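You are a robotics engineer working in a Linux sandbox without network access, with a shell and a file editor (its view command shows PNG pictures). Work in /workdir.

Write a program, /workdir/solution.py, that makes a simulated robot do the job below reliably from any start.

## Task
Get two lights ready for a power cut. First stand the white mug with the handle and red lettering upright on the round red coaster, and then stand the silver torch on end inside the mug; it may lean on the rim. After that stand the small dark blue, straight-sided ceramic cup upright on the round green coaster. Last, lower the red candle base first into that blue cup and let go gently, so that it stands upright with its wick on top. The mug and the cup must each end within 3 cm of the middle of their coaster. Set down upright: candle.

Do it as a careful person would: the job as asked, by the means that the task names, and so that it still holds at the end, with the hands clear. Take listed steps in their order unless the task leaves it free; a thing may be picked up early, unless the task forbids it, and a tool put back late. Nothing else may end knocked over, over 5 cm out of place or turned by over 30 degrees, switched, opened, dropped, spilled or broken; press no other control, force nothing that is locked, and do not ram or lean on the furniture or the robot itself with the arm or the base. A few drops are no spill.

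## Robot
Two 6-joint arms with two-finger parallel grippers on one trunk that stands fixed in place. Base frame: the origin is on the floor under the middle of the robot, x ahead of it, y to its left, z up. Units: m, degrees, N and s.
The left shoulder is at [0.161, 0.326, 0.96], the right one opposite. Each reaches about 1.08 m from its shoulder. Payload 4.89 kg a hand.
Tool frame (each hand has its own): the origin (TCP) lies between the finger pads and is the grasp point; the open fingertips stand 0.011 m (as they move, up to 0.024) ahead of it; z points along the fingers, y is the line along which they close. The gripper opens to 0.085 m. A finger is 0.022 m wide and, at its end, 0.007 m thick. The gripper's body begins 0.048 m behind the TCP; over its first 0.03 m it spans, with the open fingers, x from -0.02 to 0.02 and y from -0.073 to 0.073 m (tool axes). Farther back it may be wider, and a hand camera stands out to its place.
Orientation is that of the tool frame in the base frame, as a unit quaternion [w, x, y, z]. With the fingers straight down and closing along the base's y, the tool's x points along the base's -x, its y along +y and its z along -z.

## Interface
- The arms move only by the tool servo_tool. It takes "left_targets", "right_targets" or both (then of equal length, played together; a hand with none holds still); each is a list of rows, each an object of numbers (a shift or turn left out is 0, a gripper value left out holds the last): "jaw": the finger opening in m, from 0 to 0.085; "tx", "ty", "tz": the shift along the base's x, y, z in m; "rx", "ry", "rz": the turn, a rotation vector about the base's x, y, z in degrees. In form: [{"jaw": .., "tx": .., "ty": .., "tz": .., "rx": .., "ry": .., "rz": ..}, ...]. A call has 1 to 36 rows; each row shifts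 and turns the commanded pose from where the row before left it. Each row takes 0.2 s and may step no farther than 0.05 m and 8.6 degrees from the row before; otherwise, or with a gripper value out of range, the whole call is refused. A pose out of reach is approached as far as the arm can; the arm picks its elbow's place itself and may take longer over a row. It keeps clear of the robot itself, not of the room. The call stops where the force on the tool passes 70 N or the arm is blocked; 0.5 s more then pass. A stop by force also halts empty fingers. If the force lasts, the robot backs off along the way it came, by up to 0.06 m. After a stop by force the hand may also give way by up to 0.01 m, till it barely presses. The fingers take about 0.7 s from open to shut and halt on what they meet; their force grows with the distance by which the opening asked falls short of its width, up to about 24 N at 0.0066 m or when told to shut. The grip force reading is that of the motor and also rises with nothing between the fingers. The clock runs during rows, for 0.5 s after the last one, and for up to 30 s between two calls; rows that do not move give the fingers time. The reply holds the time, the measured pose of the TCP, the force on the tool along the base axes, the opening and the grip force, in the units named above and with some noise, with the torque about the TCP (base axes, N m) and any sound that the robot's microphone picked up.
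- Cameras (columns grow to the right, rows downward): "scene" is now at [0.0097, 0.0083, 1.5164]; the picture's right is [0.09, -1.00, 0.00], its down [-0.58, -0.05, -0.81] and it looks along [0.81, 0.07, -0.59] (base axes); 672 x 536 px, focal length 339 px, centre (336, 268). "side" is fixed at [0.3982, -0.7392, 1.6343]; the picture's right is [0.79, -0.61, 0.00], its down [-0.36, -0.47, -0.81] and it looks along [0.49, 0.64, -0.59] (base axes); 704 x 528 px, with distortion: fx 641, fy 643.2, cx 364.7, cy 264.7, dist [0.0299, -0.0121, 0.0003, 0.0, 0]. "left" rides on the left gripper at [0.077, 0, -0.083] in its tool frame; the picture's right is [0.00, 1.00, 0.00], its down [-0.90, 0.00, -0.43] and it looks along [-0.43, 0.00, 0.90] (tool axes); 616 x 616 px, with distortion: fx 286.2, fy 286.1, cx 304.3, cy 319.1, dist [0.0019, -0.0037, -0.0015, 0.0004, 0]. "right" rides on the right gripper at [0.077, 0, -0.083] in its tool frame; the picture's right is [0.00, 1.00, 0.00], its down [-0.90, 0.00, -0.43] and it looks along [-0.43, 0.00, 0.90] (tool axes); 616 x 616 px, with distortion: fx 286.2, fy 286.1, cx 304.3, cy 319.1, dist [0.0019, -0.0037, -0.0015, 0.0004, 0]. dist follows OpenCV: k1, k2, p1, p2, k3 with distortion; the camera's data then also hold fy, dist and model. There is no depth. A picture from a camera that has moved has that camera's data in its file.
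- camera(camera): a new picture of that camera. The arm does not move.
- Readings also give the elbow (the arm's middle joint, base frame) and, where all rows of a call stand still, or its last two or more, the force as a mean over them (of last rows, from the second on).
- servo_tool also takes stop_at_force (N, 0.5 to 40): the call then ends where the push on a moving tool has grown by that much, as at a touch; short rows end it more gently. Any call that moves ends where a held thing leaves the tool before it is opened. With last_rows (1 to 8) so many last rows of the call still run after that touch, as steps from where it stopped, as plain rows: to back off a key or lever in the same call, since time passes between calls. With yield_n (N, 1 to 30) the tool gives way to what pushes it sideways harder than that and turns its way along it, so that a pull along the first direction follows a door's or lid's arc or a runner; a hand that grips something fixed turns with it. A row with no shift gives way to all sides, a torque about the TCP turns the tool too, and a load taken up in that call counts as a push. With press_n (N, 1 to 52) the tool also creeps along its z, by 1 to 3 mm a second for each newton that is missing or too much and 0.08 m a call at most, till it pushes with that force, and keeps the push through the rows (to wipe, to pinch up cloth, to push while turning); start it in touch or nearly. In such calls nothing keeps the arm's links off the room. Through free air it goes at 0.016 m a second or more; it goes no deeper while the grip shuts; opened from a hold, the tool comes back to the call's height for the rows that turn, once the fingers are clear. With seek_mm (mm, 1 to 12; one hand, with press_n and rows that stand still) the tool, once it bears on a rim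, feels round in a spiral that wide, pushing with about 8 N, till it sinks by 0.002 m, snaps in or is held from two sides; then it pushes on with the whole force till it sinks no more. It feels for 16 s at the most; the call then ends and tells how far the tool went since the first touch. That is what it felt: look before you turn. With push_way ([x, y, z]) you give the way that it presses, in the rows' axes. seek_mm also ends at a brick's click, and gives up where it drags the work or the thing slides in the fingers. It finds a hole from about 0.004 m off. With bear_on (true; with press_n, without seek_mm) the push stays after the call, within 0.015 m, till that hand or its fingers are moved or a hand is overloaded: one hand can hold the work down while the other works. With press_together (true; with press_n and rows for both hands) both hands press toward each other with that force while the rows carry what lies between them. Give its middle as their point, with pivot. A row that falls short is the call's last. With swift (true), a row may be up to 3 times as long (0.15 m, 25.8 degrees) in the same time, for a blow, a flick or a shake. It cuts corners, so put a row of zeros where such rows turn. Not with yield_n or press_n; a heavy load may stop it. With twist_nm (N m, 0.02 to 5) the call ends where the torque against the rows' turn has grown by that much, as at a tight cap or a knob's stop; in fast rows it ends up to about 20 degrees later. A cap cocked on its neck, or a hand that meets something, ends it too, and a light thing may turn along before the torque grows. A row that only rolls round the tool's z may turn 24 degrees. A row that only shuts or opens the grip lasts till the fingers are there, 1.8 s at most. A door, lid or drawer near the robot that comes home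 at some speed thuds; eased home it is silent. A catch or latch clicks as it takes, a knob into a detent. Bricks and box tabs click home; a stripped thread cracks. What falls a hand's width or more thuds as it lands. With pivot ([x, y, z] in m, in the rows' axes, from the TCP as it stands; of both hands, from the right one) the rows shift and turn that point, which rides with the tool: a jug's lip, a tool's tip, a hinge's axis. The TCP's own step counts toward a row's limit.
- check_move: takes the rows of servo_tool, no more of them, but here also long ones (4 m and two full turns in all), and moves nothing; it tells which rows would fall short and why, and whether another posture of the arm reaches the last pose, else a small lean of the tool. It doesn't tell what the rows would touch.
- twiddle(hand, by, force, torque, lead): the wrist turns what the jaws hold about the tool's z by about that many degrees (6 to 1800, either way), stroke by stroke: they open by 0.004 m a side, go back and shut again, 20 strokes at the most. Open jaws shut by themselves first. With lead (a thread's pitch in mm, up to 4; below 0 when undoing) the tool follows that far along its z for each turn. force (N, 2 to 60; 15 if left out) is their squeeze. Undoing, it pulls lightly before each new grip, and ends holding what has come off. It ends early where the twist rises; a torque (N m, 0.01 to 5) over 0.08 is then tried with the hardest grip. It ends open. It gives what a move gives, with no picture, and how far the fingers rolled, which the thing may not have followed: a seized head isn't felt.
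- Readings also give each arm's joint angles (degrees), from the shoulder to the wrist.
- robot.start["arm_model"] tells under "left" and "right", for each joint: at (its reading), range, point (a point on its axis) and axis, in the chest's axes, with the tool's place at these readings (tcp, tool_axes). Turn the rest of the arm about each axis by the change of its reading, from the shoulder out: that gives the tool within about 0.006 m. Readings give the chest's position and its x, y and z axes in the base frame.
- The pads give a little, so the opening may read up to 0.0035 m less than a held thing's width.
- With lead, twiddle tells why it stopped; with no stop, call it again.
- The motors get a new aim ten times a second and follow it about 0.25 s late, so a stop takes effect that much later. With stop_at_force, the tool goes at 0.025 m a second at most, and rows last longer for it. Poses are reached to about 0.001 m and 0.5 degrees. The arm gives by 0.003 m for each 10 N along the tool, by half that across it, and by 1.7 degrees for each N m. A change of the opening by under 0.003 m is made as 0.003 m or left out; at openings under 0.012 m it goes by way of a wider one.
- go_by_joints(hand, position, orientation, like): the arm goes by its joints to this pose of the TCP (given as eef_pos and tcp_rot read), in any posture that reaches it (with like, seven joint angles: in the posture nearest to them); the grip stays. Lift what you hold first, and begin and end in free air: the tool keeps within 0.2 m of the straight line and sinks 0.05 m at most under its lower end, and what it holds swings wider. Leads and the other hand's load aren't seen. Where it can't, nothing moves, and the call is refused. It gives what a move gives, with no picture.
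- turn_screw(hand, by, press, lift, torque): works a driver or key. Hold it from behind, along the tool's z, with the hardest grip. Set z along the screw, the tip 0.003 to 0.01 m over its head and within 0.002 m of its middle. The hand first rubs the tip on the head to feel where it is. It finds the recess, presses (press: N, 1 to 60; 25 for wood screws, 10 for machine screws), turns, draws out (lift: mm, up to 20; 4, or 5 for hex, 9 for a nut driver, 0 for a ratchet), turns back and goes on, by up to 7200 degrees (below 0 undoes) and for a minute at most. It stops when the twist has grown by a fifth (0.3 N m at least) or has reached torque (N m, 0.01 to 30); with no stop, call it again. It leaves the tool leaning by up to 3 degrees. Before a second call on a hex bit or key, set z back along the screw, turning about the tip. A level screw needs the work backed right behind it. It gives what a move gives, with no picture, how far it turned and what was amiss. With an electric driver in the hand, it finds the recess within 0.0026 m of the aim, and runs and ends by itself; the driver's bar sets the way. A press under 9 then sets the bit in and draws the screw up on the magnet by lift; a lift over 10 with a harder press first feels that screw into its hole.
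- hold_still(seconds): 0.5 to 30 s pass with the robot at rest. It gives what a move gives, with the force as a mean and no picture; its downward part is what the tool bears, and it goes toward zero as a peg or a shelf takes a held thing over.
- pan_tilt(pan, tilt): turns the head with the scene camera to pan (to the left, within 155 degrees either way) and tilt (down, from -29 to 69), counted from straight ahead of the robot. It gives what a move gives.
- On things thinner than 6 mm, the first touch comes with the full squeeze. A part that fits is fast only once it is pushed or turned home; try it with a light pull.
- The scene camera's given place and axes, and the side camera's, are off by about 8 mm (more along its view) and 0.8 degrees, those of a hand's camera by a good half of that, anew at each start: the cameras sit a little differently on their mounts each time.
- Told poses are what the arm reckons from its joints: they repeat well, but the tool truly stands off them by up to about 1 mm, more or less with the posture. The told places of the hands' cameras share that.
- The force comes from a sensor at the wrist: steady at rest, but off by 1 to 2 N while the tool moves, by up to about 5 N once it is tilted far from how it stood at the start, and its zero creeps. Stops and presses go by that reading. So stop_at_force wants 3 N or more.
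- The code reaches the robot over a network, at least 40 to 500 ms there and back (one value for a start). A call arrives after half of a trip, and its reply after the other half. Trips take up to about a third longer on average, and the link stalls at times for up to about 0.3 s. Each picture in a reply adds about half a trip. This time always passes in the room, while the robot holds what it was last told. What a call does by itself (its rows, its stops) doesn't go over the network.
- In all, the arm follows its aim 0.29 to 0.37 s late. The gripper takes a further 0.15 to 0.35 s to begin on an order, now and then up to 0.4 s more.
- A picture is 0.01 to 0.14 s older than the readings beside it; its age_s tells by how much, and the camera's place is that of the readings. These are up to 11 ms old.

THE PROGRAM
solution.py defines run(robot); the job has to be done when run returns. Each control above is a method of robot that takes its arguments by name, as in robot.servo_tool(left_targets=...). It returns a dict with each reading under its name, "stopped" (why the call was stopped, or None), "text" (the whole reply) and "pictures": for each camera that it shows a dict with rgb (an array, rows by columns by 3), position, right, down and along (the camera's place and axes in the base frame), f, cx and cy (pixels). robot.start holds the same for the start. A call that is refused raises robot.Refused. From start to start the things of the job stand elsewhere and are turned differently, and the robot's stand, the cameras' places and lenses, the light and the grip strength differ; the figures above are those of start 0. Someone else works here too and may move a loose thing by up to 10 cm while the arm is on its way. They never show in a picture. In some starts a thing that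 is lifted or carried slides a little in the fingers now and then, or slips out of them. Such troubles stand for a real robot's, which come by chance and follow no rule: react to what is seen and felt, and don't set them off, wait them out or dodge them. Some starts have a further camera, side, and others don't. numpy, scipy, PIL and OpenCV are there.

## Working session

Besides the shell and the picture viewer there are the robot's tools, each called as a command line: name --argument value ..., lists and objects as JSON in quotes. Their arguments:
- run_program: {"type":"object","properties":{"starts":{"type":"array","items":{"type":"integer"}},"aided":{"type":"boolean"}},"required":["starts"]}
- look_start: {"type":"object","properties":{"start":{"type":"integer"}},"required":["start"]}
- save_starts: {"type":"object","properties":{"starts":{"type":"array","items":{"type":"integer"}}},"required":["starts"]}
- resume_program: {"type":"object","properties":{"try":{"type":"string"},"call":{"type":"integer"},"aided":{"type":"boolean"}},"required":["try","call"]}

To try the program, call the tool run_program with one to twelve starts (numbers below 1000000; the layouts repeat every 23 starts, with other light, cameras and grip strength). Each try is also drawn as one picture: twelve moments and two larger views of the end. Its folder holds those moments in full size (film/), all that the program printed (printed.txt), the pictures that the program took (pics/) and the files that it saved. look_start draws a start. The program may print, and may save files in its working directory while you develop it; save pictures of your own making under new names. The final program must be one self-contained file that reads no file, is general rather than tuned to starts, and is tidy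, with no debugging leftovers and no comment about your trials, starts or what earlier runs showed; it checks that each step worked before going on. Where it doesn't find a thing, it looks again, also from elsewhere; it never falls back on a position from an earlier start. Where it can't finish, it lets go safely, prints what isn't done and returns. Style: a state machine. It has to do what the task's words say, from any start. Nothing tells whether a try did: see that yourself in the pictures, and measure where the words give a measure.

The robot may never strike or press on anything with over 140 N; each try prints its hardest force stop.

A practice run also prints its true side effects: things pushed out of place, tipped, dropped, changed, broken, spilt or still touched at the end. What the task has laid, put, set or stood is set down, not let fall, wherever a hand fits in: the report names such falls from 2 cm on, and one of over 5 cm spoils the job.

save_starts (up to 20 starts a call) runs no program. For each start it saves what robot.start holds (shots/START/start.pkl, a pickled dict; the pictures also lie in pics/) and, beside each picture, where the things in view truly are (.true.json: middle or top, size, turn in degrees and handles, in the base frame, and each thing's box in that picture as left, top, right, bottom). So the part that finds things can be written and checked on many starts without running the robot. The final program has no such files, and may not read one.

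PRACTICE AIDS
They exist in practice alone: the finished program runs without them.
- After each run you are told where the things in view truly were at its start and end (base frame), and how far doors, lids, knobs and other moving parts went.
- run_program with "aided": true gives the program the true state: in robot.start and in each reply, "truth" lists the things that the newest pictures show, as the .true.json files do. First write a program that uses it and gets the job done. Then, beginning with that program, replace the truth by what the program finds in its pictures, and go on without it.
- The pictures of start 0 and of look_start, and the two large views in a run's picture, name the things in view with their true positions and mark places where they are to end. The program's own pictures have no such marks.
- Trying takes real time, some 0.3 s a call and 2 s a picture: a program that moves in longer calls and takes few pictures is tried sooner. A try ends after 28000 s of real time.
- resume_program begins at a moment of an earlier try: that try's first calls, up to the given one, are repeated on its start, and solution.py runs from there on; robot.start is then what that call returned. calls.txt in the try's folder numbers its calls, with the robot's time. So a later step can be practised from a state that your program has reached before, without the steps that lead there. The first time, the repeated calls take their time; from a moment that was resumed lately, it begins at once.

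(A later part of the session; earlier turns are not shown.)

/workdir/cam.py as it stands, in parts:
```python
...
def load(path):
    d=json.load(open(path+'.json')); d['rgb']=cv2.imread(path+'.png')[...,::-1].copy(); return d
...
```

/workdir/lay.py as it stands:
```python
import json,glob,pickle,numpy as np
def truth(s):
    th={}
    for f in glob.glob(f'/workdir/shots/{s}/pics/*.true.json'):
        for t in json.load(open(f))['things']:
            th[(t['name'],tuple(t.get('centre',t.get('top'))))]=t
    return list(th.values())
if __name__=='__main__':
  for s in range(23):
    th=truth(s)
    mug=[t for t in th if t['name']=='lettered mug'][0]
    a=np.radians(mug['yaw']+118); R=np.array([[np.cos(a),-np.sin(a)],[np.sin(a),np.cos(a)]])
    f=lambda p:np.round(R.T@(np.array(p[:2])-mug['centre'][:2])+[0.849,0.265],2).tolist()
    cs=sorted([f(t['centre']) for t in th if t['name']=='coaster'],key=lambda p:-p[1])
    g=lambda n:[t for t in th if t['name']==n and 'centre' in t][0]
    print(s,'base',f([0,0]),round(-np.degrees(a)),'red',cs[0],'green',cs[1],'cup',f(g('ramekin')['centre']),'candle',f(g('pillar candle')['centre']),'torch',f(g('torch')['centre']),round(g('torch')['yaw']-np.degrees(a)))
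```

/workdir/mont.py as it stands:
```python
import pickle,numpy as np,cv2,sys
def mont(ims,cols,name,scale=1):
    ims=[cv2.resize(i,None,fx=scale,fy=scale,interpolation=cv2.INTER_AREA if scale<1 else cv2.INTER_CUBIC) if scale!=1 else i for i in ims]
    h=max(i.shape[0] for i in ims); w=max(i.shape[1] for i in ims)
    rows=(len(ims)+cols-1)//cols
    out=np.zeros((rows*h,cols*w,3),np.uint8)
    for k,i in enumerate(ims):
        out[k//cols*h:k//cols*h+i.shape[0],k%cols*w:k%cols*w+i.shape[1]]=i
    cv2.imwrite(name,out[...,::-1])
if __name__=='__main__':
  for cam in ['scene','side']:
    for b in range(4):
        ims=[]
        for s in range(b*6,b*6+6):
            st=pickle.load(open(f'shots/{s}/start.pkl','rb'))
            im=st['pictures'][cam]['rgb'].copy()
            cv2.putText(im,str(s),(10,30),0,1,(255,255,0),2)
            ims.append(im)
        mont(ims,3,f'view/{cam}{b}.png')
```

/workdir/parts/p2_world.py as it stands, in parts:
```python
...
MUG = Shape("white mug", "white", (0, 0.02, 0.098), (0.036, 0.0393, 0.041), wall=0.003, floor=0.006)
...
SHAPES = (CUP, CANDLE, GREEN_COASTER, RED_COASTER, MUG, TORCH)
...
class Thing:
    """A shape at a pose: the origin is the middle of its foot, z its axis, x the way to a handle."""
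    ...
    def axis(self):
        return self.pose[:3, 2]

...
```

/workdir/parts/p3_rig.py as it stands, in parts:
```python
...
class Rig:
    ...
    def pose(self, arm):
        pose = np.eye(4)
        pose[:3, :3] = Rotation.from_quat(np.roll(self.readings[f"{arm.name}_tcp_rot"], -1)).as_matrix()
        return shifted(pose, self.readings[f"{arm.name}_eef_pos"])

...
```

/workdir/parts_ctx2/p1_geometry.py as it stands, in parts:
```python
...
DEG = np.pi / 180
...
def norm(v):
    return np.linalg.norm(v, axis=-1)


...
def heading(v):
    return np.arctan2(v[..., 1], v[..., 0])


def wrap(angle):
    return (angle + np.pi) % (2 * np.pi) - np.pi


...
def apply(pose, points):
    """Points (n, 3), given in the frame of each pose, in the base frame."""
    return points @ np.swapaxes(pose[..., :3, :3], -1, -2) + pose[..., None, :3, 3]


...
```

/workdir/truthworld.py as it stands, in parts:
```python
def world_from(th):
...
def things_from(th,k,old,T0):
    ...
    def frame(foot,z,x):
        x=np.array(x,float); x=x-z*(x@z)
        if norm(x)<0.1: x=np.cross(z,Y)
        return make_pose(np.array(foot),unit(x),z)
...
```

```bash
cd /workdir; cat parts/p4c_things.py
```

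```text
# ---------------------------------------------------------------- seeing the things

FACE = Shape("coloured face of a coaster", "", (0.006, 0.0061), (0.04, 0.04))
FILLED = {MUG: (0.2, 0.8), TORCH: (-0.1, 0.5), CUP: (-1, 0.3), CANDLE: (0.2, 0.85), **dict.fromkeys(COASTERS, (-0.2, 0.5))}
STANDS = np.eye(6)[:2] * 0.005
LIES = np.eye(6)[[0, 1, 5]] * [[0.005], [0.005], [0.06]]
LEANS = np.eye(6)[[0, 1, 3, 4]] * [[0.003], [0.003], [0.04], [0.04]]
SNUG = np.diag([0.0012, 0.003, 0.0012, 0.012, 0.012, 0.012])
LOOSE = np.diag([0.004, 0.002, 0.004, 0.02, 0.06, 0.02])
FAINT, CLEAR = 0.42, 0.68
SIGHT = 0.62


def outline(shape, eyes, count):
    """The silhouette of a shape seen from each eye (both in its own frame), as lines that have it on their left."""
    heights = np.linspace(shape.heights[0], shape.height, count + 1)
    radii, share, above = shape.radius_at(heights), np.linspace(0, 1, count + 3)[1:-1], eyes[:, 2:] - heights
    limb = np.arccos(np.clip((radii + np.gradient(radii, heights) * above) / norm(eyes[:, None, :2]), -1, 1))
    foot_from = 2 * np.pi * (above[:, :1] < 0) - limb[:, :1]
    top_to = 2 * np.pi * (above[:, -1:] > 0) - limb[:, -1:]
    angle = np.hstack([limb, limb[:, -1:] + share * (top_to - limb[:, -1:]),
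                       -limb[:, ::-1], foot_from + share * (limb[:, :1] - foot_from)])
    height = np.r_[heights, 0 * share + heights[-1], heights[::-1], 0 * share + heights[0]]
    points = level(angle + heading(eyes)[:, None]) * shape.radius_at(height)[:, None] + UP * height[:, None]
    return np.stack([points, np.roll(points, -1, 1)], 2)


def hides_itself(shape, eyes, points):
    """Whether the sight line to each point passes through one of the shape's own cross sections."""
    hidden, sight = False, eyes[:, None] - points
    for height, radius in zip(shape.heights, shape.radii):
        share = (height - points[..., 2:]) / (sight[..., 2:] + 1e-9)
        hidden |= (share[..., 0] > 1e-4) & (norm((points + share * sight)[..., :2]) < radius - 0.002)
    return hidden


def staves(thing):
    """Blocks that make up a thing's body: the wall of a hollow one, or all of a solid one."""
    shape = thing.shape
    height, angle = grid(np.arange(5), np.arange(16))
    higher, onward, inner = CUBE.T > 0
    height, angle = (height[:, None] + higher) * shape.height / 5, (angle[:, None] + onward) * np.pi / 8
    radius = shape.radius_at(height) - inner * (shape.wall or shape.radius_at(height))
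    return list(apply(thing.pose, level(angle) * radius[..., None] + UP * height[..., None]))


def blocks_of(thing):
    if thing.shape in COASTERS:
        return []
    return staves(thing) + list(apply(thing.pose, HANDLE[:, None] + 0.007 * CUBE)) * (thing.shape is MUG)


def judge(view, shape, poses, reach, count=10, inside_too=True):
    """For each pose, how clearly the shape shows where it is in sight, and what share of its outline is."""
    eyes = ((origin(view.pose) - origin(poses))[:, None] @ poses[:, :3, :3])[:, 0]
    form = FACE if shape in COASTERS else shape
    lines = outline(form, eyes, count)
    inner, outer, length, seen = view.flanks(place_lines(poses, lines), reach)
    length = length * ~hides_itself(form, eyes, lines.mean(2)) + 1e-9
    weight = seen * length / length.sum(-1, keepdims=True)
    if shape in (MUG, TORCH):
        clear = 1.5 * view.edge(inner, outer)
    else:
        step = view.at(view.tints[shape.colour], inner) - view.at(view.tints[shape.colour], outer)
        clear = 1.15 * view.has(shape.colour, inner) * step / (np.abs(step) + 0.5)
    clear = (weight * clear).sum(-1) / (weight.sum(-1) + 1e-6)
    return clear * (filling(view, shape, poses, lines[:, :, 0]) if inside_too else 1), weight.sum(-1)


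def filling(view, shape, poses, rim):
    """How well what lies inside an outline suits the shape, from 0 to 1. A coaster has a white middle."""
    core = UP * np.clip(rim[..., 2:], shape.height / 4, shape.height * 3 / 4)
    spread = np.resize((0.1, 0.7, 0.4), rim.shape[1])[:, None] * (0.15 if shape in COASTERS else 0.5 if shape is TORCH else 1)
    pixels, depth = view.project(apply(poses, core + spread * (rim - core)))
    has, seen = view.has(shape.colour.replace("red", "plain red"), pixels), view.shows(pixels, depth)
    share = (((1 - has if shape in COASTERS else has) * seen).sum(-1) + 0.5) / (seen.sum(-1) + 1)
    return np.interp(share, FILLED[shape], (0, 1))


def evidence(clear, in_sight):
    return (clear - UNSEEN) * in_sight


@dataclass
class Sighting:
    thing: Thing
    clear: float
    in_sight: float

    @property
    def evidence(self):
        return evidence(self.clear, self.in_sight)


def fit(view, thing, freedoms, frame=None):
    """Move a thing onto the picture, within freedoms given in a frame (else in base axes, about where it rests)."""
    frame = make_pose(thing.middle if thing.lies else thing.low_end, X, UP) if frame is None else frame
    local = np.linalg.inv(frame) @ thing.pose

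    def score(changes, reach):
        return evidence(*judge(view, thing.shape, frame @ changes @ local, reach, inside_too=False))

    pose = frame @ refine(score, freedoms, np.geomspace(0.006, 0.0012, 8), 40 * len(freedoms)) @ local
    return Sighting(Thing(thing.shape, pose), *np.ravel(judge(view, thing.shape, pose[None], 0.002)))


def seek(view, shape, poses, freedoms, frame=None):
    """Sightings from the few most promising of many poses."""
    core = np.linspace(0.2, 0.8, 4)[:, None] * (UP * shape.height + (shape in COASTERS) * 0.045 * X)
    pixels, depth = view.project(apply(poses, core))
    seen = view.shows(pixels, depth)
    poses = poses[((view.has(shape.colour, pixels) - 0.3) * seen).sum(-1) * (depth.min(-1) > shape.radius + 0.02) > 0]
    scores = [evidence(*judge(view, shape, poses[i:i + 4000], 0.007, 4)) for i in range(0, len(poses), 4000)]
    poses, found = poses[np.argsort(-np.concatenate([[], *scores]))[:300]], []
    while len(poses) and len(found) < 3:
        best = poses[evidence(*judge(view, shape, poses, 0.006)).argmax()]
        found.append(fit(view, Thing(shape, best), freedoms, frame))
        poses = poses[norm(origin(poses) - origin(best)) + 0.05 * norm(poses[:, :3, 2] - best[:3, 2]) > 0.025]
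    return found


def standing(shape, places, axis=UP):
    """Poses of a shape with its lower end at these places."""
    return make_pose(places - axis * shape.height * (axis[..., 2:] < 0), unit(np.cross(Y, axis)), axis)


def lying(shape, places, headings):
    """Poses of a shape on its side with its middle over these places."""
    low, high = shape.radius_at(shape.height * np.array([0.1, 0.76]))
    axis = unit(level(headings) + UP * (high - low) / (0.66 * shape.height))
    middle = places + UP * (low + 0.6 * (high - low))
    return make_pose(middle - axis * shape.height / 2, level(headings + np.pi / 2), axis)


def turn_to_handle(view, mug, before):
    """The mug, turned about its axis so that its handle lies where the picture, or else its earlier pose, has it."""
    turns = np.arange(-180, 180, 4) * DEG
    poses = spun(mug.pose, turns + (0 if before is None else heading(before.pose[:3, 0] @ mug.pose[:3, :3])))
    bar = place_lines(poses, pieces(np.stack([HANDLE[:-1], HANDLE[1:]], 1), 3))
    aside = 0.0065 * unit(np.cross(bar[:, :, 1:] - bar[:, :, :1], bar - origin(view.pose)))
    view = view.behind(staves(mug))
    left, right, _, seen = view.flanks(np.concatenate([bar + aside, bar - aside], 1), 0.0025)
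    white = np.tile(view.has(MUG.colour, view.project(bar.mean(2))[0]), 2)
    scores = np.where(seen, 1.5 * view.edge(left, right) * white, UNSEEN).mean(-1)
    if before is not None:
        scores -= 0.2 * np.minimum(np.abs(turns), 1)
    return Thing(MUG, poses[scores.argmax()])


class Eyes:
    """What the robot knows of the kitchen and the things, kept up to date from its pictures."""

    def __init__(self, rig):
        self.rig, self.kitchen = rig, None
        self.things, self.lost = {}, {}
        self.doubts, self.mounts, self.room_views = {}, {}, []

    def view(self, picture, arm=None):
        """A picture made ready; one of an open hand also serves to learn how its camera sits."""
        if arm and (arm not in self.mounts or self.rig.jaw(arm) > OPEN - 0.001 and len(self.room_views) < 8):
            mount = camera_correction(View(picture), self.rig.pose(arm))
            self.mounts[arm] = max(mount, self.mounts.get(arm, mount), key=lambda mount: mount[0])
        return View(picture, self.mounts[arm][1] if arm else np.eye(4)).behind(robot_blocks(self.rig))

    def picture(self, camera):
        return self.rig.robot.camera(camera=camera)["pictures"][camera]

    def find_kitchen(self):
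        """Look for the furniture with all cameras; the head turns on until it is found."""
        self.room_views = [self.view(self.picture(arm.name), arm) for arm in self.rig.arms]
        for pan in (None, 0, 40, -40, 75, -75):
            if pan is not None:
                self.rig.robot.pan_tilt(pan=pan, tilt=40)
            self.room_views.append(self.view(self.picture("scene")))
            score, frame = locate_kitchen(self.room_views)
            if score > 0.5:
                self.kitchen = Kitchen(frame)
                return True
        return False

    def look(self, arm, held=None, wide=False):
        """Take a picture with a hand. A wide look also corrects the furniture and looks for things everywhere."""
        view = self.view(self.picture(arm.name), arm)
        if wide and len(self.room_views) < 8:
            self.room_views.append(view)
            self.kitchen = Kitchen(settle_kitchen(self.room_views, self.kitchen.frame, 0.012))
        for shape in sorted(SHAPES, key=lambda shape: shape is not held):
            others = [block for other in self.things.values() if other.shape is not shape for block in blocks_of(other)]
            open_view = view.behind(others)
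            if shape is held:
                self.follow_held(open_view, self.things[shape], self.rig.pose(arm))
            elif shape in self.things:
                self.follow(open_view, self.things[shape])
            if wide and shape not in self.things:
                self.find(open_view, shape, origin(view.pose), SIGHT)

    def release(self, thing, dropped):
        """A thing that leaves the hand has to be seen again; one that was dropped could be anywhere."""
        self.things.pop(thing.shape)
        (self.lost if dropped else self.things)[thing.shape], self.doubts[thing.shape] = thing, np.inf

    def unconfirmed(self):
        return [thing for shape, thing in self.things.items() if self.doubts[shape] == np.inf]

    def note(self, view, sighting, doubt=np.inf):
        thing = sighting.thing
        if thing.shape is MUG:
            thing = turn_to_handle(view, thing, self.things.get(MUG))
        self.things[thing.shape], self.doubts[thing.shape] = thing, doubt

    def follow_held(self, view, thing, tool):
        """A held thing is taken to sit as it did, unless the picture plainly shows it slid or swung between the pads."""
        best = fit(view, thing, SNUG, tool)
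        self.doubts[thing.shape] = np.inf
        if best.in_sight < 0.5:
            return
        slide = np.arange(-0.04, 0.041, 0.008)
        slips = twisted(np.stack(grid(slide, slide, np.arange(-48, 49, 6) * DEG), -1) @ np.eye(6)[[0, 2, 4]])
        others = seek(view, thing.shape, tool @ slips @ np.linalg.inv(tool) @ best.thing.pose, LOOSE, tool)
        other = max([fit(view, best.thing, LOOSE, tool)] + others, key=lambda sighting: sighting.evidence)
        if other.clear > 0.55 and other.evidence > best.evidence + 0.1:
            self.note(view, other)
        elif best.clear > FAINT:
            self.note(view, best)

    def follow(self, view, thing):
        """Correct the pose of a thing that should be in sight, and give it up if it plainly is not there."""
        shape, distance = thing.shape, norm(thing.middle - origin(view.pose))
        rested, freedoms = self.at_rest(thing)
        in_sight = judge(view, shape, rested.pose[None], 0.004)[1][0]
        covered = shape in COASTERS and any(other is not thing and norm(other.low_end - thing.foot) < 0.022
                                            for other in self.things.values())
        if distance > SIGHT or in_sight < 0.25 or covered:
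            return
        best = fit(view, rested, freedoms)
        if freedoms is LEANS:
            best = max([best] + seek(view, shape, self.in_mug(), LEANS), key=lambda sighting: sighting.evidence)
        elif best.clear < 0.8 and self.find(view, shape, thing.middle, 0.14, best.evidence + 0.08):
            return
        doubt = 0.01 * distance / max(best.in_sight, 0.1)
        moved = norm(best.thing.middle - thing.middle) > 2 * doubt
        if best.clear > (CLEAR if moved and freedoms is not LEANS else FAINT) and (moved or doubt < 1.5 * self.doubts[shape]):
            self.note(view, best, doubt)
        elif best.clear < FAINT and in_sight > 0.55:
            self.lost[shape] = self.things.pop(shape)

    def find(self, view, shape, around, radius, least=0.0):
        """Look for a shape, standing or lying, all round a place."""
        spots = self.kitchen.spots(0.011)
        spots = spots[norm(spots - around) < radius]
        sightings = seek(view, shape, standing(shape, self.borne(shape, spots)), STANDS)
        if shape not in COASTERS:
            index, headings = grid(np.arange(len(spots)), HEADINGS)
            sightings += seek(view, shape, lying(shape, spots[index], headings), LIES)
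        if shape is TORCH:
            sightings += seek(view, shape, standing(shape, spots, -UP), STANDS)
        for sighting in sightings:
            sighting.clear *= 1 if sighting.thing.lies == (shape is TORCH) else 0.85
        if shape is TORCH and MUG in self.things and norm(self.things[MUG].foot - around) < radius:
            sightings += seek(view, shape, self.in_mug(), LEANS)
        sightings = [s for s in sightings if s.clear > CLEAR and s.in_sight > 0.45 and s.evidence > least]
        if sightings:
            best = max(sightings, key=lambda sighting: sighting.evidence)
            self.note(view, best, 0.01 * norm(best.thing.middle - origin(view.pose)) / best.in_sight)
        return bool(sightings)

    def borne(self, shape, places):
        """The places, set to the height of what would bear the shape there."""
        heights = self.kitchen.top_at(places)
        for other in self.things.values():
            room = other.shape.radius - other.shape.wall if other.shape.wall else 1 * (other.shape in COASTERS)
            if shape not in COASTERS and shape.radius < room and not other.lies:
                over = norm((places - other.foot)[..., :2]) < other.shape.radius
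                heights = np.where(over, np.maximum(heights, seat(other)[2]), heights)
        return places * (1, 1, 0) + UP * heights[..., None]

    def at_rest(self, thing):
        """A thing put exactly as it can rest, and the freedoms that it has there."""
        shape = thing.shape
        if thing.lies:
            return Thing(shape, lying(shape, self.borne(shape, thing.middle), heading(thing.axis))), LIES
        place = self.borne(shape, thing.low_end)
        if shape is TORCH and MUG in self.things and norm(place - self.things[MUG].foot) < MUG.radius:
            return Thing(shape, standing(shape, place, thing.axis)), LEANS
        return Thing(shape, standing(shape, place, UP * np.sign(thing.axis[2]))), STANDS

    def in_mug(self):
        """Poses in which the torch can stand or lean in the mug, either way up."""
        low, high = np.arange(-0.016, 0.017, 0.016), np.arange(-0.02, 0.021, 0.005)
        low_x, low_y, high_x, high_y, end = grid(low, low, high, high, (1, -1))
        axes = unit(np.c_[high_x - low_x, high_y - low_y, 0 * end + MUG.height - MUG.floor]) * end[:, None]
        return standing(TORCH, seat(self.things[MUG]) + np.c_[low_x, low_y, 0 * end], axes)
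```

```bash
cd /workdir; cat parts/p5_job.py; cat dev_log.py; cat ds.py
```

```text
# ---------------------------------------------------------------- the job

VIEW_TARGETS = np.array([(0.27, -0.62, 0), (0.22, -0.17, 0.05), (0.1, -0.7, 0), (0.42, -0.7, 0), (0.15, -0.35, 0)])
TRIES = 8


class Trouble(Exception):
    """The job cannot go on."""


def stands_in(thing, support):
    """Whether a thing stands on its coaster, or in the mug or the cup, as its step asks."""
    off = thing.low_end - seat(support)
    if thing.shape is TORCH:
        return norm(off[:2]) < 0.03 and abs(off[2]) < 0.02 and abs(thing.axis[2]) > np.cos(35 * DEG)
    return norm(off[:2]) < 0.021 and abs(off[2]) < 0.009 and thing.lean < 12 * DEG


def alike(a, b, shift, turn):
    return norm(origin(a) - origin(b)) < shift and norm(turn_between(a, b)) < turn


class Job:
    """The state machine. Each state is a method that returns the next one, or None at the end:

    survey > choose > approach > close_in > grasp > lift > carry > lower > let_go > retreat > choose ...

    choose goes by way of search while a thing is missing or unseen since its release, and ends with inspect.
    A mug that stands too deep under the spout is first drawn forward: grasp > drag > let_go.
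    A thing that has moved leads to retreat, a miss or a loss to let_go, and Trouble to give_up.
    """

    def __init__(self, robot):
        self.rig = Rig(robot)
        self.eyes = Eyes(self.rig)
        self.things = self.eyes.things
        self.active = self.plan = self.load = None  # load: a held thing's pose in the tool frame
        self.stand_off = self.searches = self.set_downs = 0
        self.views, self.failed_picks = [], []
        self.tries = dict.fromkeys(SHAPES, 0)
        self.inspected = False

    def run(self):
        state = self.survey
        while state:
            try:
                state = state()
            except (Trouble, self.rig.robot.Refused) as reason:
                print(f"Cannot go on: {reason}.")
                state = None if state == self.give_up else self.give_up
        for shape, support in self.open_steps():
            print(f"Not done: standing the {shape.name} {'on' if support in COASTERS else 'in'} the {support.name}.")

    # ---- what is known

    def open_steps(self):
        return [(shape, support) for shape, support in STEPS
                if not ({shape, support} <= set(self.things) and stands_in(self.things[shape], self.things[support]))]

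    def holding(self):
        low, high = self.plan.grip.widths
        return self.load is not None and low < self.rig.jaw(self.plan.arm) < high

    def carried(self):
        return Thing(self.plan.thing.shape, self.rig.pose(self.plan.arm) @ self.load)

    def check_load(self):
        """Whether the hand still holds the thing; if so, see how it sits in the fingers."""
        if self.holding():
            shape = self.plan.thing.shape
            self.things[shape] = self.carried()
            self.eyes.look(self.plan.arm, held=shape)
            self.load = np.linalg.inv(self.rig.pose(self.plan.arm)) @ self.things[shape].pose
        return self.holding()

    def planner(self):
        return Planner(self.eyes.kitchen, self.things, self.plan.thing.shape)

    def space(self, arm):
        """Where an arm can go now. While a thing is missing, it could be anywhere on the worktop."""
        held = None if self.load is None else self.plan.thing.shape
        solids = self.eyes.kitchen.solids() + self.rig.solids(self.rig.other(arm))
        solids += [solid for shape, thing in self.things.items() if shape is not held for solid in thing.solids()]
        if not held and any(shape not in self.things for shape, _ in STEPS):
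            solids.append(self.eyes.kitchen.box((*FREE_TOP, (0, 0.14))))
        return Space(arm, solids, self.rig.jaw(arm), held and place_balls(self.load, held.balls()))

    # ---- moves through free air

    def travel(self, arm, goal):
        """Take an empty hand round the obstacles to a pose; False if there is no way or the arm was stopped."""
        way = self.space(arm).route(self.rig.pose(arm), goal)
        return way is not None and all(self.rig.move(arm, pose, FREE) for pose in way)

    def take_turn(self, arm):
        """Give this arm the room: park the other one as far from the work as it can be."""
        if arm is not self.active:
            self.active, idle = arm, self.rig.other(arm)
            toward, reach, height = grid(-idle.side * np.arange(30, 121, 15) * DEG, (0.38, 0.48), (0.25, 0.35))
            poses = tool_pose(idle.base + level(toward) * reach[:, None] + UP * height[:, None], toward, 0.0)
            work = apply(self.eyes.kitchen.frame, VIEW_TARGETS).mean(0)
            cost = self.space(idle).cost(poses) - np.minimum(norm(origin(poses) - work), 0.9)
            any(self.travel(idle, poses[i]) for i in np.argsort(cost)[:4] if np.isfinite(cost[i]))

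    def look_at(self, target):
        """Take a wide look at a place with either hand, from a side that has not been tried lately."""
        kitchen = self.eyes.kitchen
        toward, tilt, reach = grid(heading(kitchen.inward) + np.arange(-60, 61, 15) * DEG,
                                   np.array([10, 22, 34]) * DEG, (0.32, 0.38, 0.44))
        poses = tool_pose(np.zeros(3), toward, tilt)
        sight = poses[:, :3, :3] @ SIGHT_LINE * reach[:, None]
        poses = shifted(poses, target - sight - poses[:, :3, :3] @ CAMERA)
        beam = np.stack([np.c_[target - share * sight, np.full(len(sight), 0.02)] for share in (0.3, 0.5, 0.7)], 1)
        cost = (0.3 * (1 - level(toward) @ kitchen.inward) + 2 * np.abs(reach - 0.4) + np.abs(tilt - 22 * DEG)
                + np.maximum(0, 1 - gaps_to(kitchen.solids(), beam).min(-1) / 0.04))
        for earlier in self.views[-6:]:
            cost += np.maximum(0, 1 - norm(origin(poses) - earlier) / 0.15)
        solids = kitchen.solids() + [kitchen.box((*FREE_TOP, (0, 0.17)))]
        options = [(total + 0.3 * (arm is not self.active) + 0.2 * norm(origin(pose) - arm.base), arm, pose)
                   for arm in self.rig.arms for total, pose in zip(cost + Space(arm, solids, OPEN).cost(poses), poses)
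                   if np.isfinite(total)]
        for _, arm, pose in sorted(options, key=lambda option: option[0])[:6]:
            self.take_turn(arm)
            if self.travel(arm, pose):
                self.rig.set_jaw(arm, OPEN)
                self.views.append(origin(pose))
                return self.eyes.look(arm, wide=True)

    # ---- states

    def survey(self):
        """Find the furniture, then look over the worktop and under the spout."""
        if not self.eyes.find_kitchen():
            raise Trouble("the worktop is not in sight")
        for target in VIEW_TARGETS[:2]:
            self.look_at(apply(self.eyes.kitchen.frame, target[None])[0])
        return self.choose

    def choose(self):
        """Take up the first step that does not hold."""
        missing = [shape for shape in SHAPES if shape not in self.things]
        if missing and self.searches < 2 * len(VIEW_TARGETS) or self.eyes.unconfirmed() and self.searches < 3:
            return self.search
        if not self.open_steps():
            return None if self.inspected else self.inspect
        shape, support = self.open_steps()[0]
        self.tries[shape] += 1
        self.inspected = False
        if shape in missing or support in missing:
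            raise Trouble(f"the {(shape if shape in missing else support).name} is not to be found")
        if self.tries[shape] > TRIES:
            raise Trouble(f"the {shape.name} would not go to its place")
        return self.approach

    def search(self):
        """Look where a thing was let go or last seen, and in turn at one part of the worktop after another."""
        lost = [thing for shape, thing in self.eyes.lost.items() if shape not in self.things]
        hints = self.eyes.unconfirmed() + lost * (self.searches % 2 == 0)
        self.searches += 1
        targets = apply(self.eyes.kitchen.frame, VIEW_TARGETS)
        self.look_at(hints[0].middle if hints and self.searches < 8 else targets[len(self.views) % len(targets)])
        return self.choose

    def approach(self):
        """Plan the step, shunning grasps that have failed, and bring the hand before the thing."""
        shape, support = self.open_steps()[0]
        self.searches = 0
        plans = Planner(self.eyes.kitchen, self.things, shape).plans(self.rig.arms, self.things[support])
        plans.sort(key=lambda plan: plan.cost + 0.6 * sum(alike(plan.pick, pick, 0.015, 12 * DEG) for pick in self.failed_picks))
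        for plan in plans[:6]:
            self.take_turn(plan.arm)
            self.rig.set_jaw(plan.arm, plan.grip.approach_jaw)
            if self.travel(plan.arm, backed(plan.pick, STANDOFF)):
                self.plan, self.stand_off = plan, STANDOFF
                return self.close_in
        self.look_at(self.things[shape].middle)
        return self.choose

    def close_in(self):
        """Look, correct the aim and go a stage nearer. The last look is with the fingers round the thing."""
        plan = self.plan
        self.eyes.look(plan.arm)
        thing = self.things.get(plan.thing.shape)
        if thing is None:
            return self.retreat
        pick = plan.pick_for(thing)
        if not alike(pick, plan.pick, 0.02 if self.stand_off else 0.007, 15 * DEG):
            return self.retreat
        if not self.stand_off:
            return self.grasp
        way = line_between(backed(pick, self.stand_off), pick)
        if self.planner().pick_space(plan.arm, plan.grip, plan.drag).gaps_along(way).min() > 0:
            self.plan, self.stand_off = replace(plan, thing=thing, pick=pick), self.stand_off - STANDOFF / 2
            if all(self.rig.move(plan.arm, pose, CLOSE, guard=5) for pose in (way[0], backed(pick, self.stand_off))):
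                return self.close_in
        self.failed_picks.append(pick)
        return self.retreat

    def grasp(self):
        plan = self.plan
        self.rig.set_jaw(plan.arm, 0)
        self.load = np.linalg.inv(self.rig.pose(plan.arm)) @ self.things[plan.thing.shape].pose
        if not self.holding():
            self.failed_picks.append(plan.pick)
            return self.let_go
        return self.drag if plan.drag else self.lift

    def drag(self):
        """Draw the mug over the tray, barely off it."""
        arm, start = self.plan.arm, self.rig.pose(self.plan.arm)
        shift = (self.plan.support.foot - self.carried().foot) * (1, 1, 0)
        if all(self.rig.move(arm, shifted(start, by + 0.002 * UP), CLOSE, guard=10) for by in (0, shift)):
            self.rig.move(arm, shifted(start, shift), CREEP, guard=5)
        return self.let_go

    def lift(self):
        arm = self.plan.arm
        all(self.rig.move(arm, pose, CLOSE, guard=12) for pose in self.planner().way_out(self.rig.pose(arm)))
        self.set_downs = 0
        return self.carry

    def carry(self):
        """See how the thing sits in the fingers and where its place is, and bring it over that place or a free one."""
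        plan, shape = self.plan, self.plan.thing.shape
        self.set_downs += 1
        if not self.check_load():
            return self.let_go
        planner, pose = self.planner(), self.rig.pose(plan.arm)
        own = plan.support if plan.support.shape is SPOT else self.things.get(plan.support.shape)
        for support in [own] * bool(own and self.set_downs <= TRIES) + planner.free_spots():
            leans = np.array([0, -10, 10]) * DEG if support.shape is MUG else (0,)
            costs, puts = planner.puts(plan.arm, plan.grip, self.load, support, leans)
            costs += norm(turn_between(plan.put, puts))
            for i in [i for i in np.argsort(costs)[:3] if np.isfinite(costs[i]) and self.set_downs <= 2 * TRIES]:
                self.plan = replace(plan, support=support, put=puts[i])
                hover = shifted(puts[i], hover_height(support) * UP)
                if alike(hover @ self.load, pose @ self.load, 0.005, 7 * DEG):
                    return self.lower
                way = self.space(plan.arm).route(pose, hover, keep_level=shape is not TORCH)
                if way is not None:
                    all(self.rig.move(plan.arm, corner, CARRYING) for corner in way)
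                    return self.carry
        raise Trouble(f"there is no place for the {shape.name}")

    def lower(self):
        """Go down until the thing touches, and see that it stands in its place."""
        plan = self.plan
        touched = not (self.rig.move(plan.arm, shifted(plan.put, 0.008 * UP), CLOSE, guard=5)
                       and self.rig.move(plan.arm, shifted(plan.put, -0.012 * UP), CREEP, guard=4))
        if not self.check_load():
            return self.let_go
        support = self.things.get(plan.support.shape)
        if touched and (plan.support.shape is SPOT or support and stands_in(self.carried(), support)):
            return self.let_go
        self.rig.move(plan.arm, shifted(self.rig.pose(plan.arm), hover_height(plan.support) * UP), CLOSE, guard=12)
        return self.carry

    def let_go(self):
        """Open a little at first, so that the thing settles between the fingers."""
        arm = self.plan.arm
        self.eyes.release(self.carried(), dropped=not self.holding())
        if self.holding():
            self.rig.set_jaw(arm, self.rig.jaw(arm) + 0.008)
        self.rig.set_jaw(arm, self.plan.grip.approach_jaw)
        self.load = None
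        return self.retreat

    def retreat(self):
        """Draw the hand back along the fingers, and look at what it has left."""
        arm = self.plan.arm
        pose, space = self.rig.pose(arm), Space(arm, self.eyes.kitchen.solids(("worktop",)), self.rig.jaw(arm))
        for distance in (STANDOFF - self.stand_off) * np.array([1, 0.7, 0.4]):
            if distance and space.gaps_along(line_between(pose, backed(pose, distance)))[-1].min() > 0:
                self.rig.move(arm, backed(pose, distance), CLOSE, guard=8)
                self.eyes.look(arm)
                break
        return self.choose

    def inspect(self):
        """Look over the finished work once more, with the hand well clear of it."""
        self.inspected, self.searches = True, 0
        self.look_at(np.mean([self.things[shape].middle for shape, _ in STEPS], 0))
        return self.choose

    def give_up(self):
        """Put down whatever is held, where it is, and draw the hand back."""
        if self.load is not None:
            self.rig.move(self.plan.arm, shifted(self.rig.pose(self.plan.arm), -0.25 * UP), CLOSE / 2, guard=4)
            self.let_go()
            self.retreat()


def run(robot):
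    Job(robot).run()

# ---- dev only: logging
import time as _time, pickle as _pk, traceback as _tb
_LOG=[]; _TXT=[]; _JOB=[None]; _STATE=['']
def _say(*a): _TXT.append(' '.join(str(x) for x in a))
def _r(v,n=3): return np.round(np.array(v,float),n).tolist()
_KEEP=('lettered mug','torch','ramekin','pillar candle','coaster','white mug')
class _Robot:
    def __init__(s,r): s.r=r; s.start=r.start; s.Refused=r.Refused; s.n=0; s.count={}
    def camera(s,camera):
        s.n+=1; out=s.r.camera(camera=camera); j=_JOB[0]; s.count[camera]=s.count.get(camera,0)+1
        _LOG.append(dict(call=s.n,cam=camera,index=s.count[camera],state=_STATE[0],readings={k:v for k,v in j.rig.readings.items() if k not in('pictures','truth','text')},
            truth=[t for t in out.get('truth',[]) if t['name'] in _KEEP],before={sh.name:t.pose for sh,t in j.things.items()},
            held=None if j.load is None else j.plan.thing.shape.name,kitchen=None if j.eyes.kitchen is None else j.eyes.kitchen.frame,
            camera={k:v for k,v in out['pictures'][camera].items() if k!='rgb'}))
        return out
    def __getattr__(s,name):
        def call(**kw):
            s.n+=1; out=getattr(s.r,name)(**kw); h='left' if 'left_targets' in kw else 'right'
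            if name=='servo_tool':
                rows=kw[h+'_targets']
                _say('   #%d t%.0f'%(s.n,out['time_s']),h[0],len(rows),'jaw' if 'jaw' in rows[0] else 'g%s'%kw.get('stop_at_force',''),_r(out[h+'_eef_pos'],4),'F',out[h+'_wrist_force'],'gap',out[h+'_finger_gap'],(out['stopped'] or '')[:80],out.get('sound','') or '')
            else: _say('   #%d'%s.n,name,kw)
            return out
        return call
def _wrap(name):
    f=getattr(Job,name)
    def g(self):
        _STATE[0]=name; _say(name.upper()); out=f(self)
        if name=='approach' and self.plan: p=self.plan; _say('   plan',p.thing.shape.name,p.arm.name,'->',p.support.shape.name,'cost %.2f tilt %.0f/%.0f head %.0f/%.0f'%(p.cost,np.arccos(-p.pick[2,2])/DEG,np.arccos(-p.put[2,2])/DEG,heading(p.pick[:3,2])/DEG,heading(p.put[:3,2])/DEG))
        return out
    setattr(Job,name,g)
for _n in 'survey choose search approach close_in grasp lift drag carry lower let_go retreat inspect give_up'.split():
    if hasattr(Job,_n): _wrap(_n)
_look=Eyes.look; _note=Eyes.note; _NOTES=[]
def _note2(self,view,s,*a): _NOTES.append((s.thing.shape.name,round(float(s.clear),2),round(float(s.in_sight),2))); _note(self,view,s,*a)
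Eyes.note=_note2
def _look2(self,arm,held=None,wide=False):
    old=dict(self.things); dd={sh.name:d for sh,d in self.doubts.items()}; t0=_time.process_time(); del _NOTES[:]; _look(self,arm,held,wide); e=_LOG[-1]; e.update(doubts=dd,wide=wide,mount=self.mounts[arm][1],kitchen2=self.kitchen.frame,notes=list(_NOTES),cpu=_time.process_time()-t0); e['after']={sh.name:t.pose for sh,t in self.things.items()}; o=[]
    for sh in SHAPES:
        a,b=old.get(sh),self.things.get(sh)
        if a is not None and b is None: o.append(sh.name+' LOST')
        elif a is None and b is not None: o.append('%s FOUND %s lean %.0f'%(sh.name,_r(b.middle),b.lean/DEG))
        elif a is not None and (norm(a.middle-b.middle)>0.003 or a.axis@b.axis<np.cos(3*DEG)): o.append('%s%s moved %s turned %.0f'%(sh.name,'(held)'*(sh is held),_r((b.middle-a.middle)*1000,0),np.arccos(min(1,a.axis@b.axis))/DEG))
    _say('   #%d look %s%d'%(e['call'],arm.name,e['index']),'; '.join(o),'|',' '.join('%s %.2f/%.2f'%(n.split()[0][:3]+n.split()[-1][:1],c,v) for n,c,v in _NOTES))
Eyes.look=_look2
def run(robot):
    _JOB[0]=job=Job(_Robot(robot))
    try: job.run()
    except Exception: _say(_tb.format_exc()); print(_tb.format_exc()[-600:])
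    open('log.txt','w').write('\n'.join(_TXT)+'\n')
    _pk.dump(dict(log=_LOG,start={k:v for k,v in robot.start.items()}),open('log.pkl','wb'))
# dataset helpers
import glob,os
exec(''.join(open(f).read() for f in sorted(glob.glob('/workdir/parts/p[1-4]*.py'))))
exec(open('/workdir/truthworld.py').read())
import pickle,time,sys
from mont import mont
from lay import truth as shot_truth
np.set_printoptions(precision=2,suppress=True,linewidth=170)
class R: pass
def rig_of(start):
    r=R(); r.start=start; return Rig(r)
_CAL=pickle.load(open('cal.pkl','rb')) if os.path.exists('cal.pkl') else {}
def cal(s,start):
    if s not in _CAL:
        rig=rig_of(start); _CAL[s]={a.name:camera_correction(View(start['pictures'][a.name]),rig.pose(a)) for a in rig.arms}
        pickle.dump(_CAL,open('cal.pkl','wb'))
    return {h:[x for x in c if np.ndim(x)==2][0] for h,c in _CAL[s].items()}
def shot(s):
    st=pickle.load(open(f'shots/{s}/start.pkl','rb')); k,T=world_from(shot_truth(s)); return st,k,T,cal(s,st)
def run_data(d):
    L=pickle.load(open(d+'/log.pkl','rb')); st=L['start']; s=int(d.split('start')[-1]); k,T0=world_from(st['truth']); C=cal(s,st); T=dict(T0)
    for e in L['log']:
        e['file']=sorted(glob.glob(f"{d}/pics/*_{e['cam']}.png"))[e['index']]
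        T=dict(T); T.update(things_from(e['truth'],k,T,T0)); e['T']=T; e['k']=k; e['corr']=C.get(e['cam'],np.eye(4)); e['start']=st; e['s']=s
    return L['log']
def pic(e): return dict(e['camera'],rgb=cv2.imread(e['file'])[...,::-1].copy())
RUNS=sorted(glob.glob('runs/00[78]_start*'))
```

```bash
cd /workdir; cat truthworld.py; cat brief.sh; grep -v '#.* t[0-9]' runs/010_start24/log.txt | cut -c1-220; ls runs/010_start24; cat runs/010_start24/printed.txt
```

```text
def world_from(th):
    g=lambda n:[t for t in th if t['name']==n and 'centre' in t]
    mug=g('lettered mug')[0]; a=(mug['yaw']+118)*DEG
    R=make_pose(np.zeros(3),level(np.array(a)),UP)
    fr=shifted(R,np.array([*mug['centre'][:2],0.91])+R[:3,:3]@[0.617-0.849,0.452-0.265,0])
    k=Kitchen(fr); T={}
    up=lambda t:make_pose(np.array([*t['centre'][:2],t['foot_top_z'][0]]),level(np.array(t['yaw']*DEG)),UP)
    m=up(mug); T[MUG]=Thing(MUG,shifted(m,-0.0195*m[:3,0]))
    cs=sorted(g('coaster'),key=lambda t:-k.local(np.array(t['centre']))[1])
    T[RED_COASTER]=Thing(RED_COASTER,up(cs[0])); T[GREEN_COASTER]=Thing(GREEN_COASTER,up(cs[-1]))
    T[CUP]=Thing(CUP,up(g('ramekin')[0])); T[CANDLE]=Thing(CANDLE,up(g('pillar candle')[0]))
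    t=g('torch')[0]; u=level(np.array(t['yaw']*DEG)); T[TORCH]=Thing(TORCH,make_pose(np.array(t['centre'])-0.082*u,-UP,u))
    return k,T
def things_from(th,k,old,T0):
    g=lambda n,key='centre':[t for t in th if t['name']==n and key in t]; T={}
    def frame(foot,z,x):
        x=np.array(x,float); x=x-z*(x@z)
        if norm(x)<0.1: x=np.cross(z,Y)
        return make_pose(np.array(foot),unit(x),z)
    for t in g('coaster'):
        c=np.array(t['centre']); sh=min(COASTERS,key=lambda s:norm(old.get(s,T0[s]).foot-c)); T[sh]=Thing(sh,make_pose(c-0.003*UP,X,UP))
    for sh,n,n2 in ((MUG,'lettered mug','white mug'),(CUP,'ramekin','ramekin'),(CANDLE,'pillar candle','')):
        for t in g(n):
            x=level(np.array(t['yaw']*DEG)); c=np.array(t['centre'])-0.0195*x*(sh is MUG); z=UP
            if t['tilt']>3 and g(n2,'top'): z=unit(c-np.array(g(n2,'top')[0]['top']))
            elif t['tilt']>3: z=np.cos(t['tilt']*DEG)*UP+np.sin(t['tilt']*DEG)*np.cross(x,UP)
            T[sh]=Thing(sh,frame(c-z*sh.height/2,z,x))
    for t in g('torch'):
        c=np.array(t['centre']); d=unit(c-np.array(t['handles'][0])); a=level(np.array(t['yaw']*DEG))*np.cos(t['tilt']*DEG); b=UP*np.sin(t['tilt']*DEG)
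        z=max((i*a+j*b for i in(1,-1) for j in (1,-1)),key=lambda z:z@d)
        if t['tilt']<1: z=unit(z+0.06*UP); c=c-0.0025*UP
        T[TORCH]=Thing(TORCH,frame(c-z*0.082,z,old[TORCH].pose[:3,0] if TORCH in old else -UP))
    return T
#!/bin/bash
for d in "$@"; do echo "#### $d"; grep -E "plan |moved|LOST|left the|GIVE|Trace|Error|blocked|passed" $d/log.txt | cut -c1-170; done
SURVEY
   #6 look right2 blue cup FOUND [1.092, -0.338, 0.934] lean 0; candle FOUND [0.79, -0.384, 0.956] lean 0; green coaster FOUND [0.897, -0.328, 0.914] lean 0; red coaster FOUND [1.008, -0.192, 0.914] lean 0; torch FOUND [
   #8 look right3 white mug FOUND [0.908, 0.229, 0.999] lean 0 | whim 0.93/1.00
CHOOSE
APPROACH
   plan white mug right -> red coaster cost 1.32 tilt 55/55 head 44/-0
CLOSE_IN
   #11 look right4  | whim 1.01/1.00
CLOSE_IN
   #14 look right5  | whim 1.11/1.00
CLOSE_IN
   #17 look right6  | whim 1.11/1.00
GRASP
LIFT
CARRY
   #21 look right7  | whim 1.08/1.00
CARRY
   #25 look right8 blue cup moved [-6.0, -5.0, 0.0] turned 0 | whim 0.82/1.00 bluc 0.78/0.49 redc 0.96/0.58
LOWER
   #28 look right9  | whim 0.83/0.97
LET_GO
RETREAT
   #32 look right10 blue cup moved [7.0, 7.0, 0.0] turned 0 | bluc 0.88/0.77 whim 0.94/1.00
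CHOOSE
APPROACH
   plan torch right -> white mug cost 0.55 tilt 30/56 head 2/10
CLOSE_IN
   #37 look right11 candle moved [2.0, 4.0, 0.0] turned 0; green coaster moved [3.0, 5.0, 0.0] turned 0 | canc 0.96/1.00 grec 1.05/1.00
CLOSE_IN
   #40 look right12 torch LOST | canc 0.95/0.72 grec 1.03/1.00
RETREAT
   #42 look right13  | canc 0.96/1.00 grec 1.05/1.00
CHOOSE
SEARCH
   #45 look right14 blue cup moved [-3.0, -3.0, 0.0] turned 0; torch FOUND [0.744, -0.202, 0.93] lean 86 | bluc 0.92/0.95 tort 0.72/0.70
CHOOSE
APPROACH
   plan torch right -> white mug cost 0.25 tilt 22/64 head 134/-0
CLOSE_IN
   #48 look right15 green coaster moved [-3.0, -2.0, 0.0] turned 0; torch moved [5.0, 11.0, 0.0] turned 1 | grec 1.00/0.80 tort 0.91/1.00
CLOSE_IN
   #51 look right16  | tort 0.92/1.00
CLOSE_IN
   #54 look right17  | tort 0.93/1.00
GRASP
LIFT
CARRY
   #57 look right18  | tort 0.93/0.96
CARRY
   #60 look right19 blue cup moved [3.0, 2.0, 0.0] turned 0 | tort 0.79/0.92 bluc 0.92/0.62
LOWER
   #63 look right20 white mug moved [-3.0, -1.0, 0.0] turned 0 | tort 0.78/0.52 bluc 0.92/0.96 whim 0.86/0.71
LET_GO
RETREAT
   #67 look right21 torch moved [-23.0, 24.0, 1.0] turned 170 | bluc 0.90/1.00 whim 0.97/0.88 tort 0.70/0.76
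CHOOSE
APPROACH
   plan blue cup right -> green coaster cost 0.37 tilt 40/40 head 30/-0
CLOSE_IN
   #70 look right22 torch moved [25.0, -18.0, 1.0] turned 174 | bluc 0.94/1.00 whim 0.81/0.92 tort 0.90/0.36
CLOSE_IN
   #73 look right23  | bluc 0.96/0.96 whim 0.80/0.68
CLOSE_IN
   #76 look right24  | bluc 0.90/0.81
GRASP
LIFT
CARRY
   #79 look right25 blue cup(held) moved [1.0, 3.0, 0.0] turned 0 | bluc 0.95/0.83 whim 0.98/0.50
CARRY
   #81 look right26  | bluc 0.92/0.83 grec 1.07/0.56 whim 1.02/0.69
LOWER
   #84 look right27  | bluc 0.94/0.83 whim 0.99/0.51
LET_GO
RETREAT
   #88 look right28  | bluc 0.86/1.00 canc 0.96/0.68 whim 0.98/0.72
CHOOSE
APPROACH
   plan candle right -> blue cup cost 0.14 tilt 15/15 head -10/-0
CLOSE_IN
   #91 look right29  | canc 0.96/1.00
CLOSE_IN
   #94 look right30  | canc 0.97/1.00
CLOSE_IN
   #97 look right31  | canc 0.97/1.00
GRASP
LIFT
CARRY
   #100 look right32  | canc 0.92/1.00
CARRY
   #103 look right33 blue cup moved [4.0, 1.0, 0.0] turned 0 | canc 0.95/0.97 bluc 0.76/0.69 whim 0.96/0.64
LOWER
   #106 look right34 candle(held) moved [4.0, 1.0, 1.0] turned 26 | canc 0.82/1.00 bluc 0.77/0.61 whim 1.16/0.42
CARRY
   #108 look right35 candle(held) moved [-8.0, -1.0, -1.0] turned 19 | canc 0.97/1.00 bluc 0.78/0.68 whim 1.00/0.64
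CARRY
   #110 look right36  | canc 0.97/1.00 bluc 0.76/0.65 whim 0.96/0.61
LOWER
   #113 look right37  | canc 0.77/1.00 bluc 0.66/0.67 whim 0.99/0.37
LET_GO
RETREAT
   #117 look right38 candle moved [-5.0, 2.0, -4.0] turned 0 | canc 0.72/1.00 whim 0.86/0.61
CHOOSE
INSPECT
   #119 look right39 torch moved [-4.0, -7.0, 0.0] turned 5 | whim 0.82/0.86 tort 0.74/0.69
CHOOSE
calls.txt
film
film.png
log.pkl
log.txt
pics
printed.txt
solution.py
```

```bash
cd /workdir; cat > an.py <<'EOF'
# belief vs truth: an.py [-v] RUNDIRS
exec(open('/workdir/ds.py').read())
V='-v' in sys.argv
byname={s.name:s for s in SHAPES}
def err(sh,pose,T):
    a=Thing(sh,pose); b=T[sh]
    d=norm(a.middle-b.middle)*1000; ang=np.arccos(np.clip(a.axis@b.axis,-1,1))/DEG
    yaw=abs(wrap(heading(a.pose[:3,0])-heading(b.pose[:3,0])))/DEG if sh is MUG else 0
    return d,ang,yaw
for d in [a for a in sys.argv[1:] if a[0]!='-']:
    L=pickle.load(open(d+'/log.pkl','rb')); st=L['start']
    if not st.get('truth'): print(d,'no truth'); continue
    k,T0=world_from(st['truth']); T=dict(T0); print('####',d,len(L['log']),'pics; cpu %.0f'%sum(e.get('cpu',0) for e in L['log'])); lastk=None
    for e in L['log']:
        new=things_from(e['truth'],k,T,T0); T=dict(T); T.update(new)
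        if 'after' not in e: continue
        if lastk is None or not np.allclose(lastk,e['kitchen2']):
            lastk=e['kitchen2']; P=np.array([[0.24,-0.17,0],[0.3,-0.8,0]]); ke=(apply(lastk,P)-apply(k.frame,P))@k.frame[:3,:3]*1000
        o=[]
        for n,p in e['after'].items():
            sh=byname[n]; dd,ang,yaw=err(sh,p,T); noted=[x for x in e['notes'] if x[0]==n]
            if (noted or V) and (dd>6 or ang>6 or yaw>12): o.append('%s%s%s %.0fmm %.0fdeg%s'%(n,'(held)'*(e['held']==n),'' if sh in new else '(stale truth)',dd,ang,' yaw %.0f'%yaw if sh is MUG else '')+(' %.2f/%.2f'%noted[-1][1:] if noted else ''))
        for n in e['before']:
            if n not in e['after']: o.append('LOST %s (was off %.0fmm)'%(n,err(byname[n],e['before'][n],T)[0]))
        if o: print('  #%d %s%d %s:'%(e['call'],e['cam'],e['index'],e['state']),'; '.join(o))
    print('  kitchen err',np.round(ke[:,:2]).tolist())
EOF
python an.py runs/010_start24 runs/010_start3
```

```text
#### runs/010_start24 41 pics; cpu 42
  #6 right2 survey: torch 306mm 132deg 0.73/0.64
  #25 right8 carry: blue cup 12mm 0deg 0.78/0.49
  #40 right12 close_in: LOST torch (was off 306mm)
  #45 right14 search: blue cup 7mm 0deg 0.92/0.95; torch 12mm 1deg 0.72/0.70
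  #67 right21 retreat: torch 27mm 172deg 0.70/0.76
  #70 right22 close_in: torch 8mm 6deg 0.90/0.36
  #88 right28 retreat: white mug 2mm 0deg yaw 19 0.98/0.72
  #106 right34 lower: candle(held) 4mm 26deg 0.82/1.00
  #108 right35 carry: candle(held) 5mm 7deg 0.97/1.00
  #110 right36 carry: candle(held) 6mm 7deg 0.97/1.00
  #113 right37 lower: candle(held) 4mm 7deg 0.77/1.00
  kitchen err [[-2.0, 2.0], [-2.0, 2.0]]
#### runs/010_start3 36 pics; cpu 32
  #62 right19 retreat: torch 5mm 161deg 0.73/0.57
  kitchen err [[0.0, 2.0], [-0.0, 2.0]]
```

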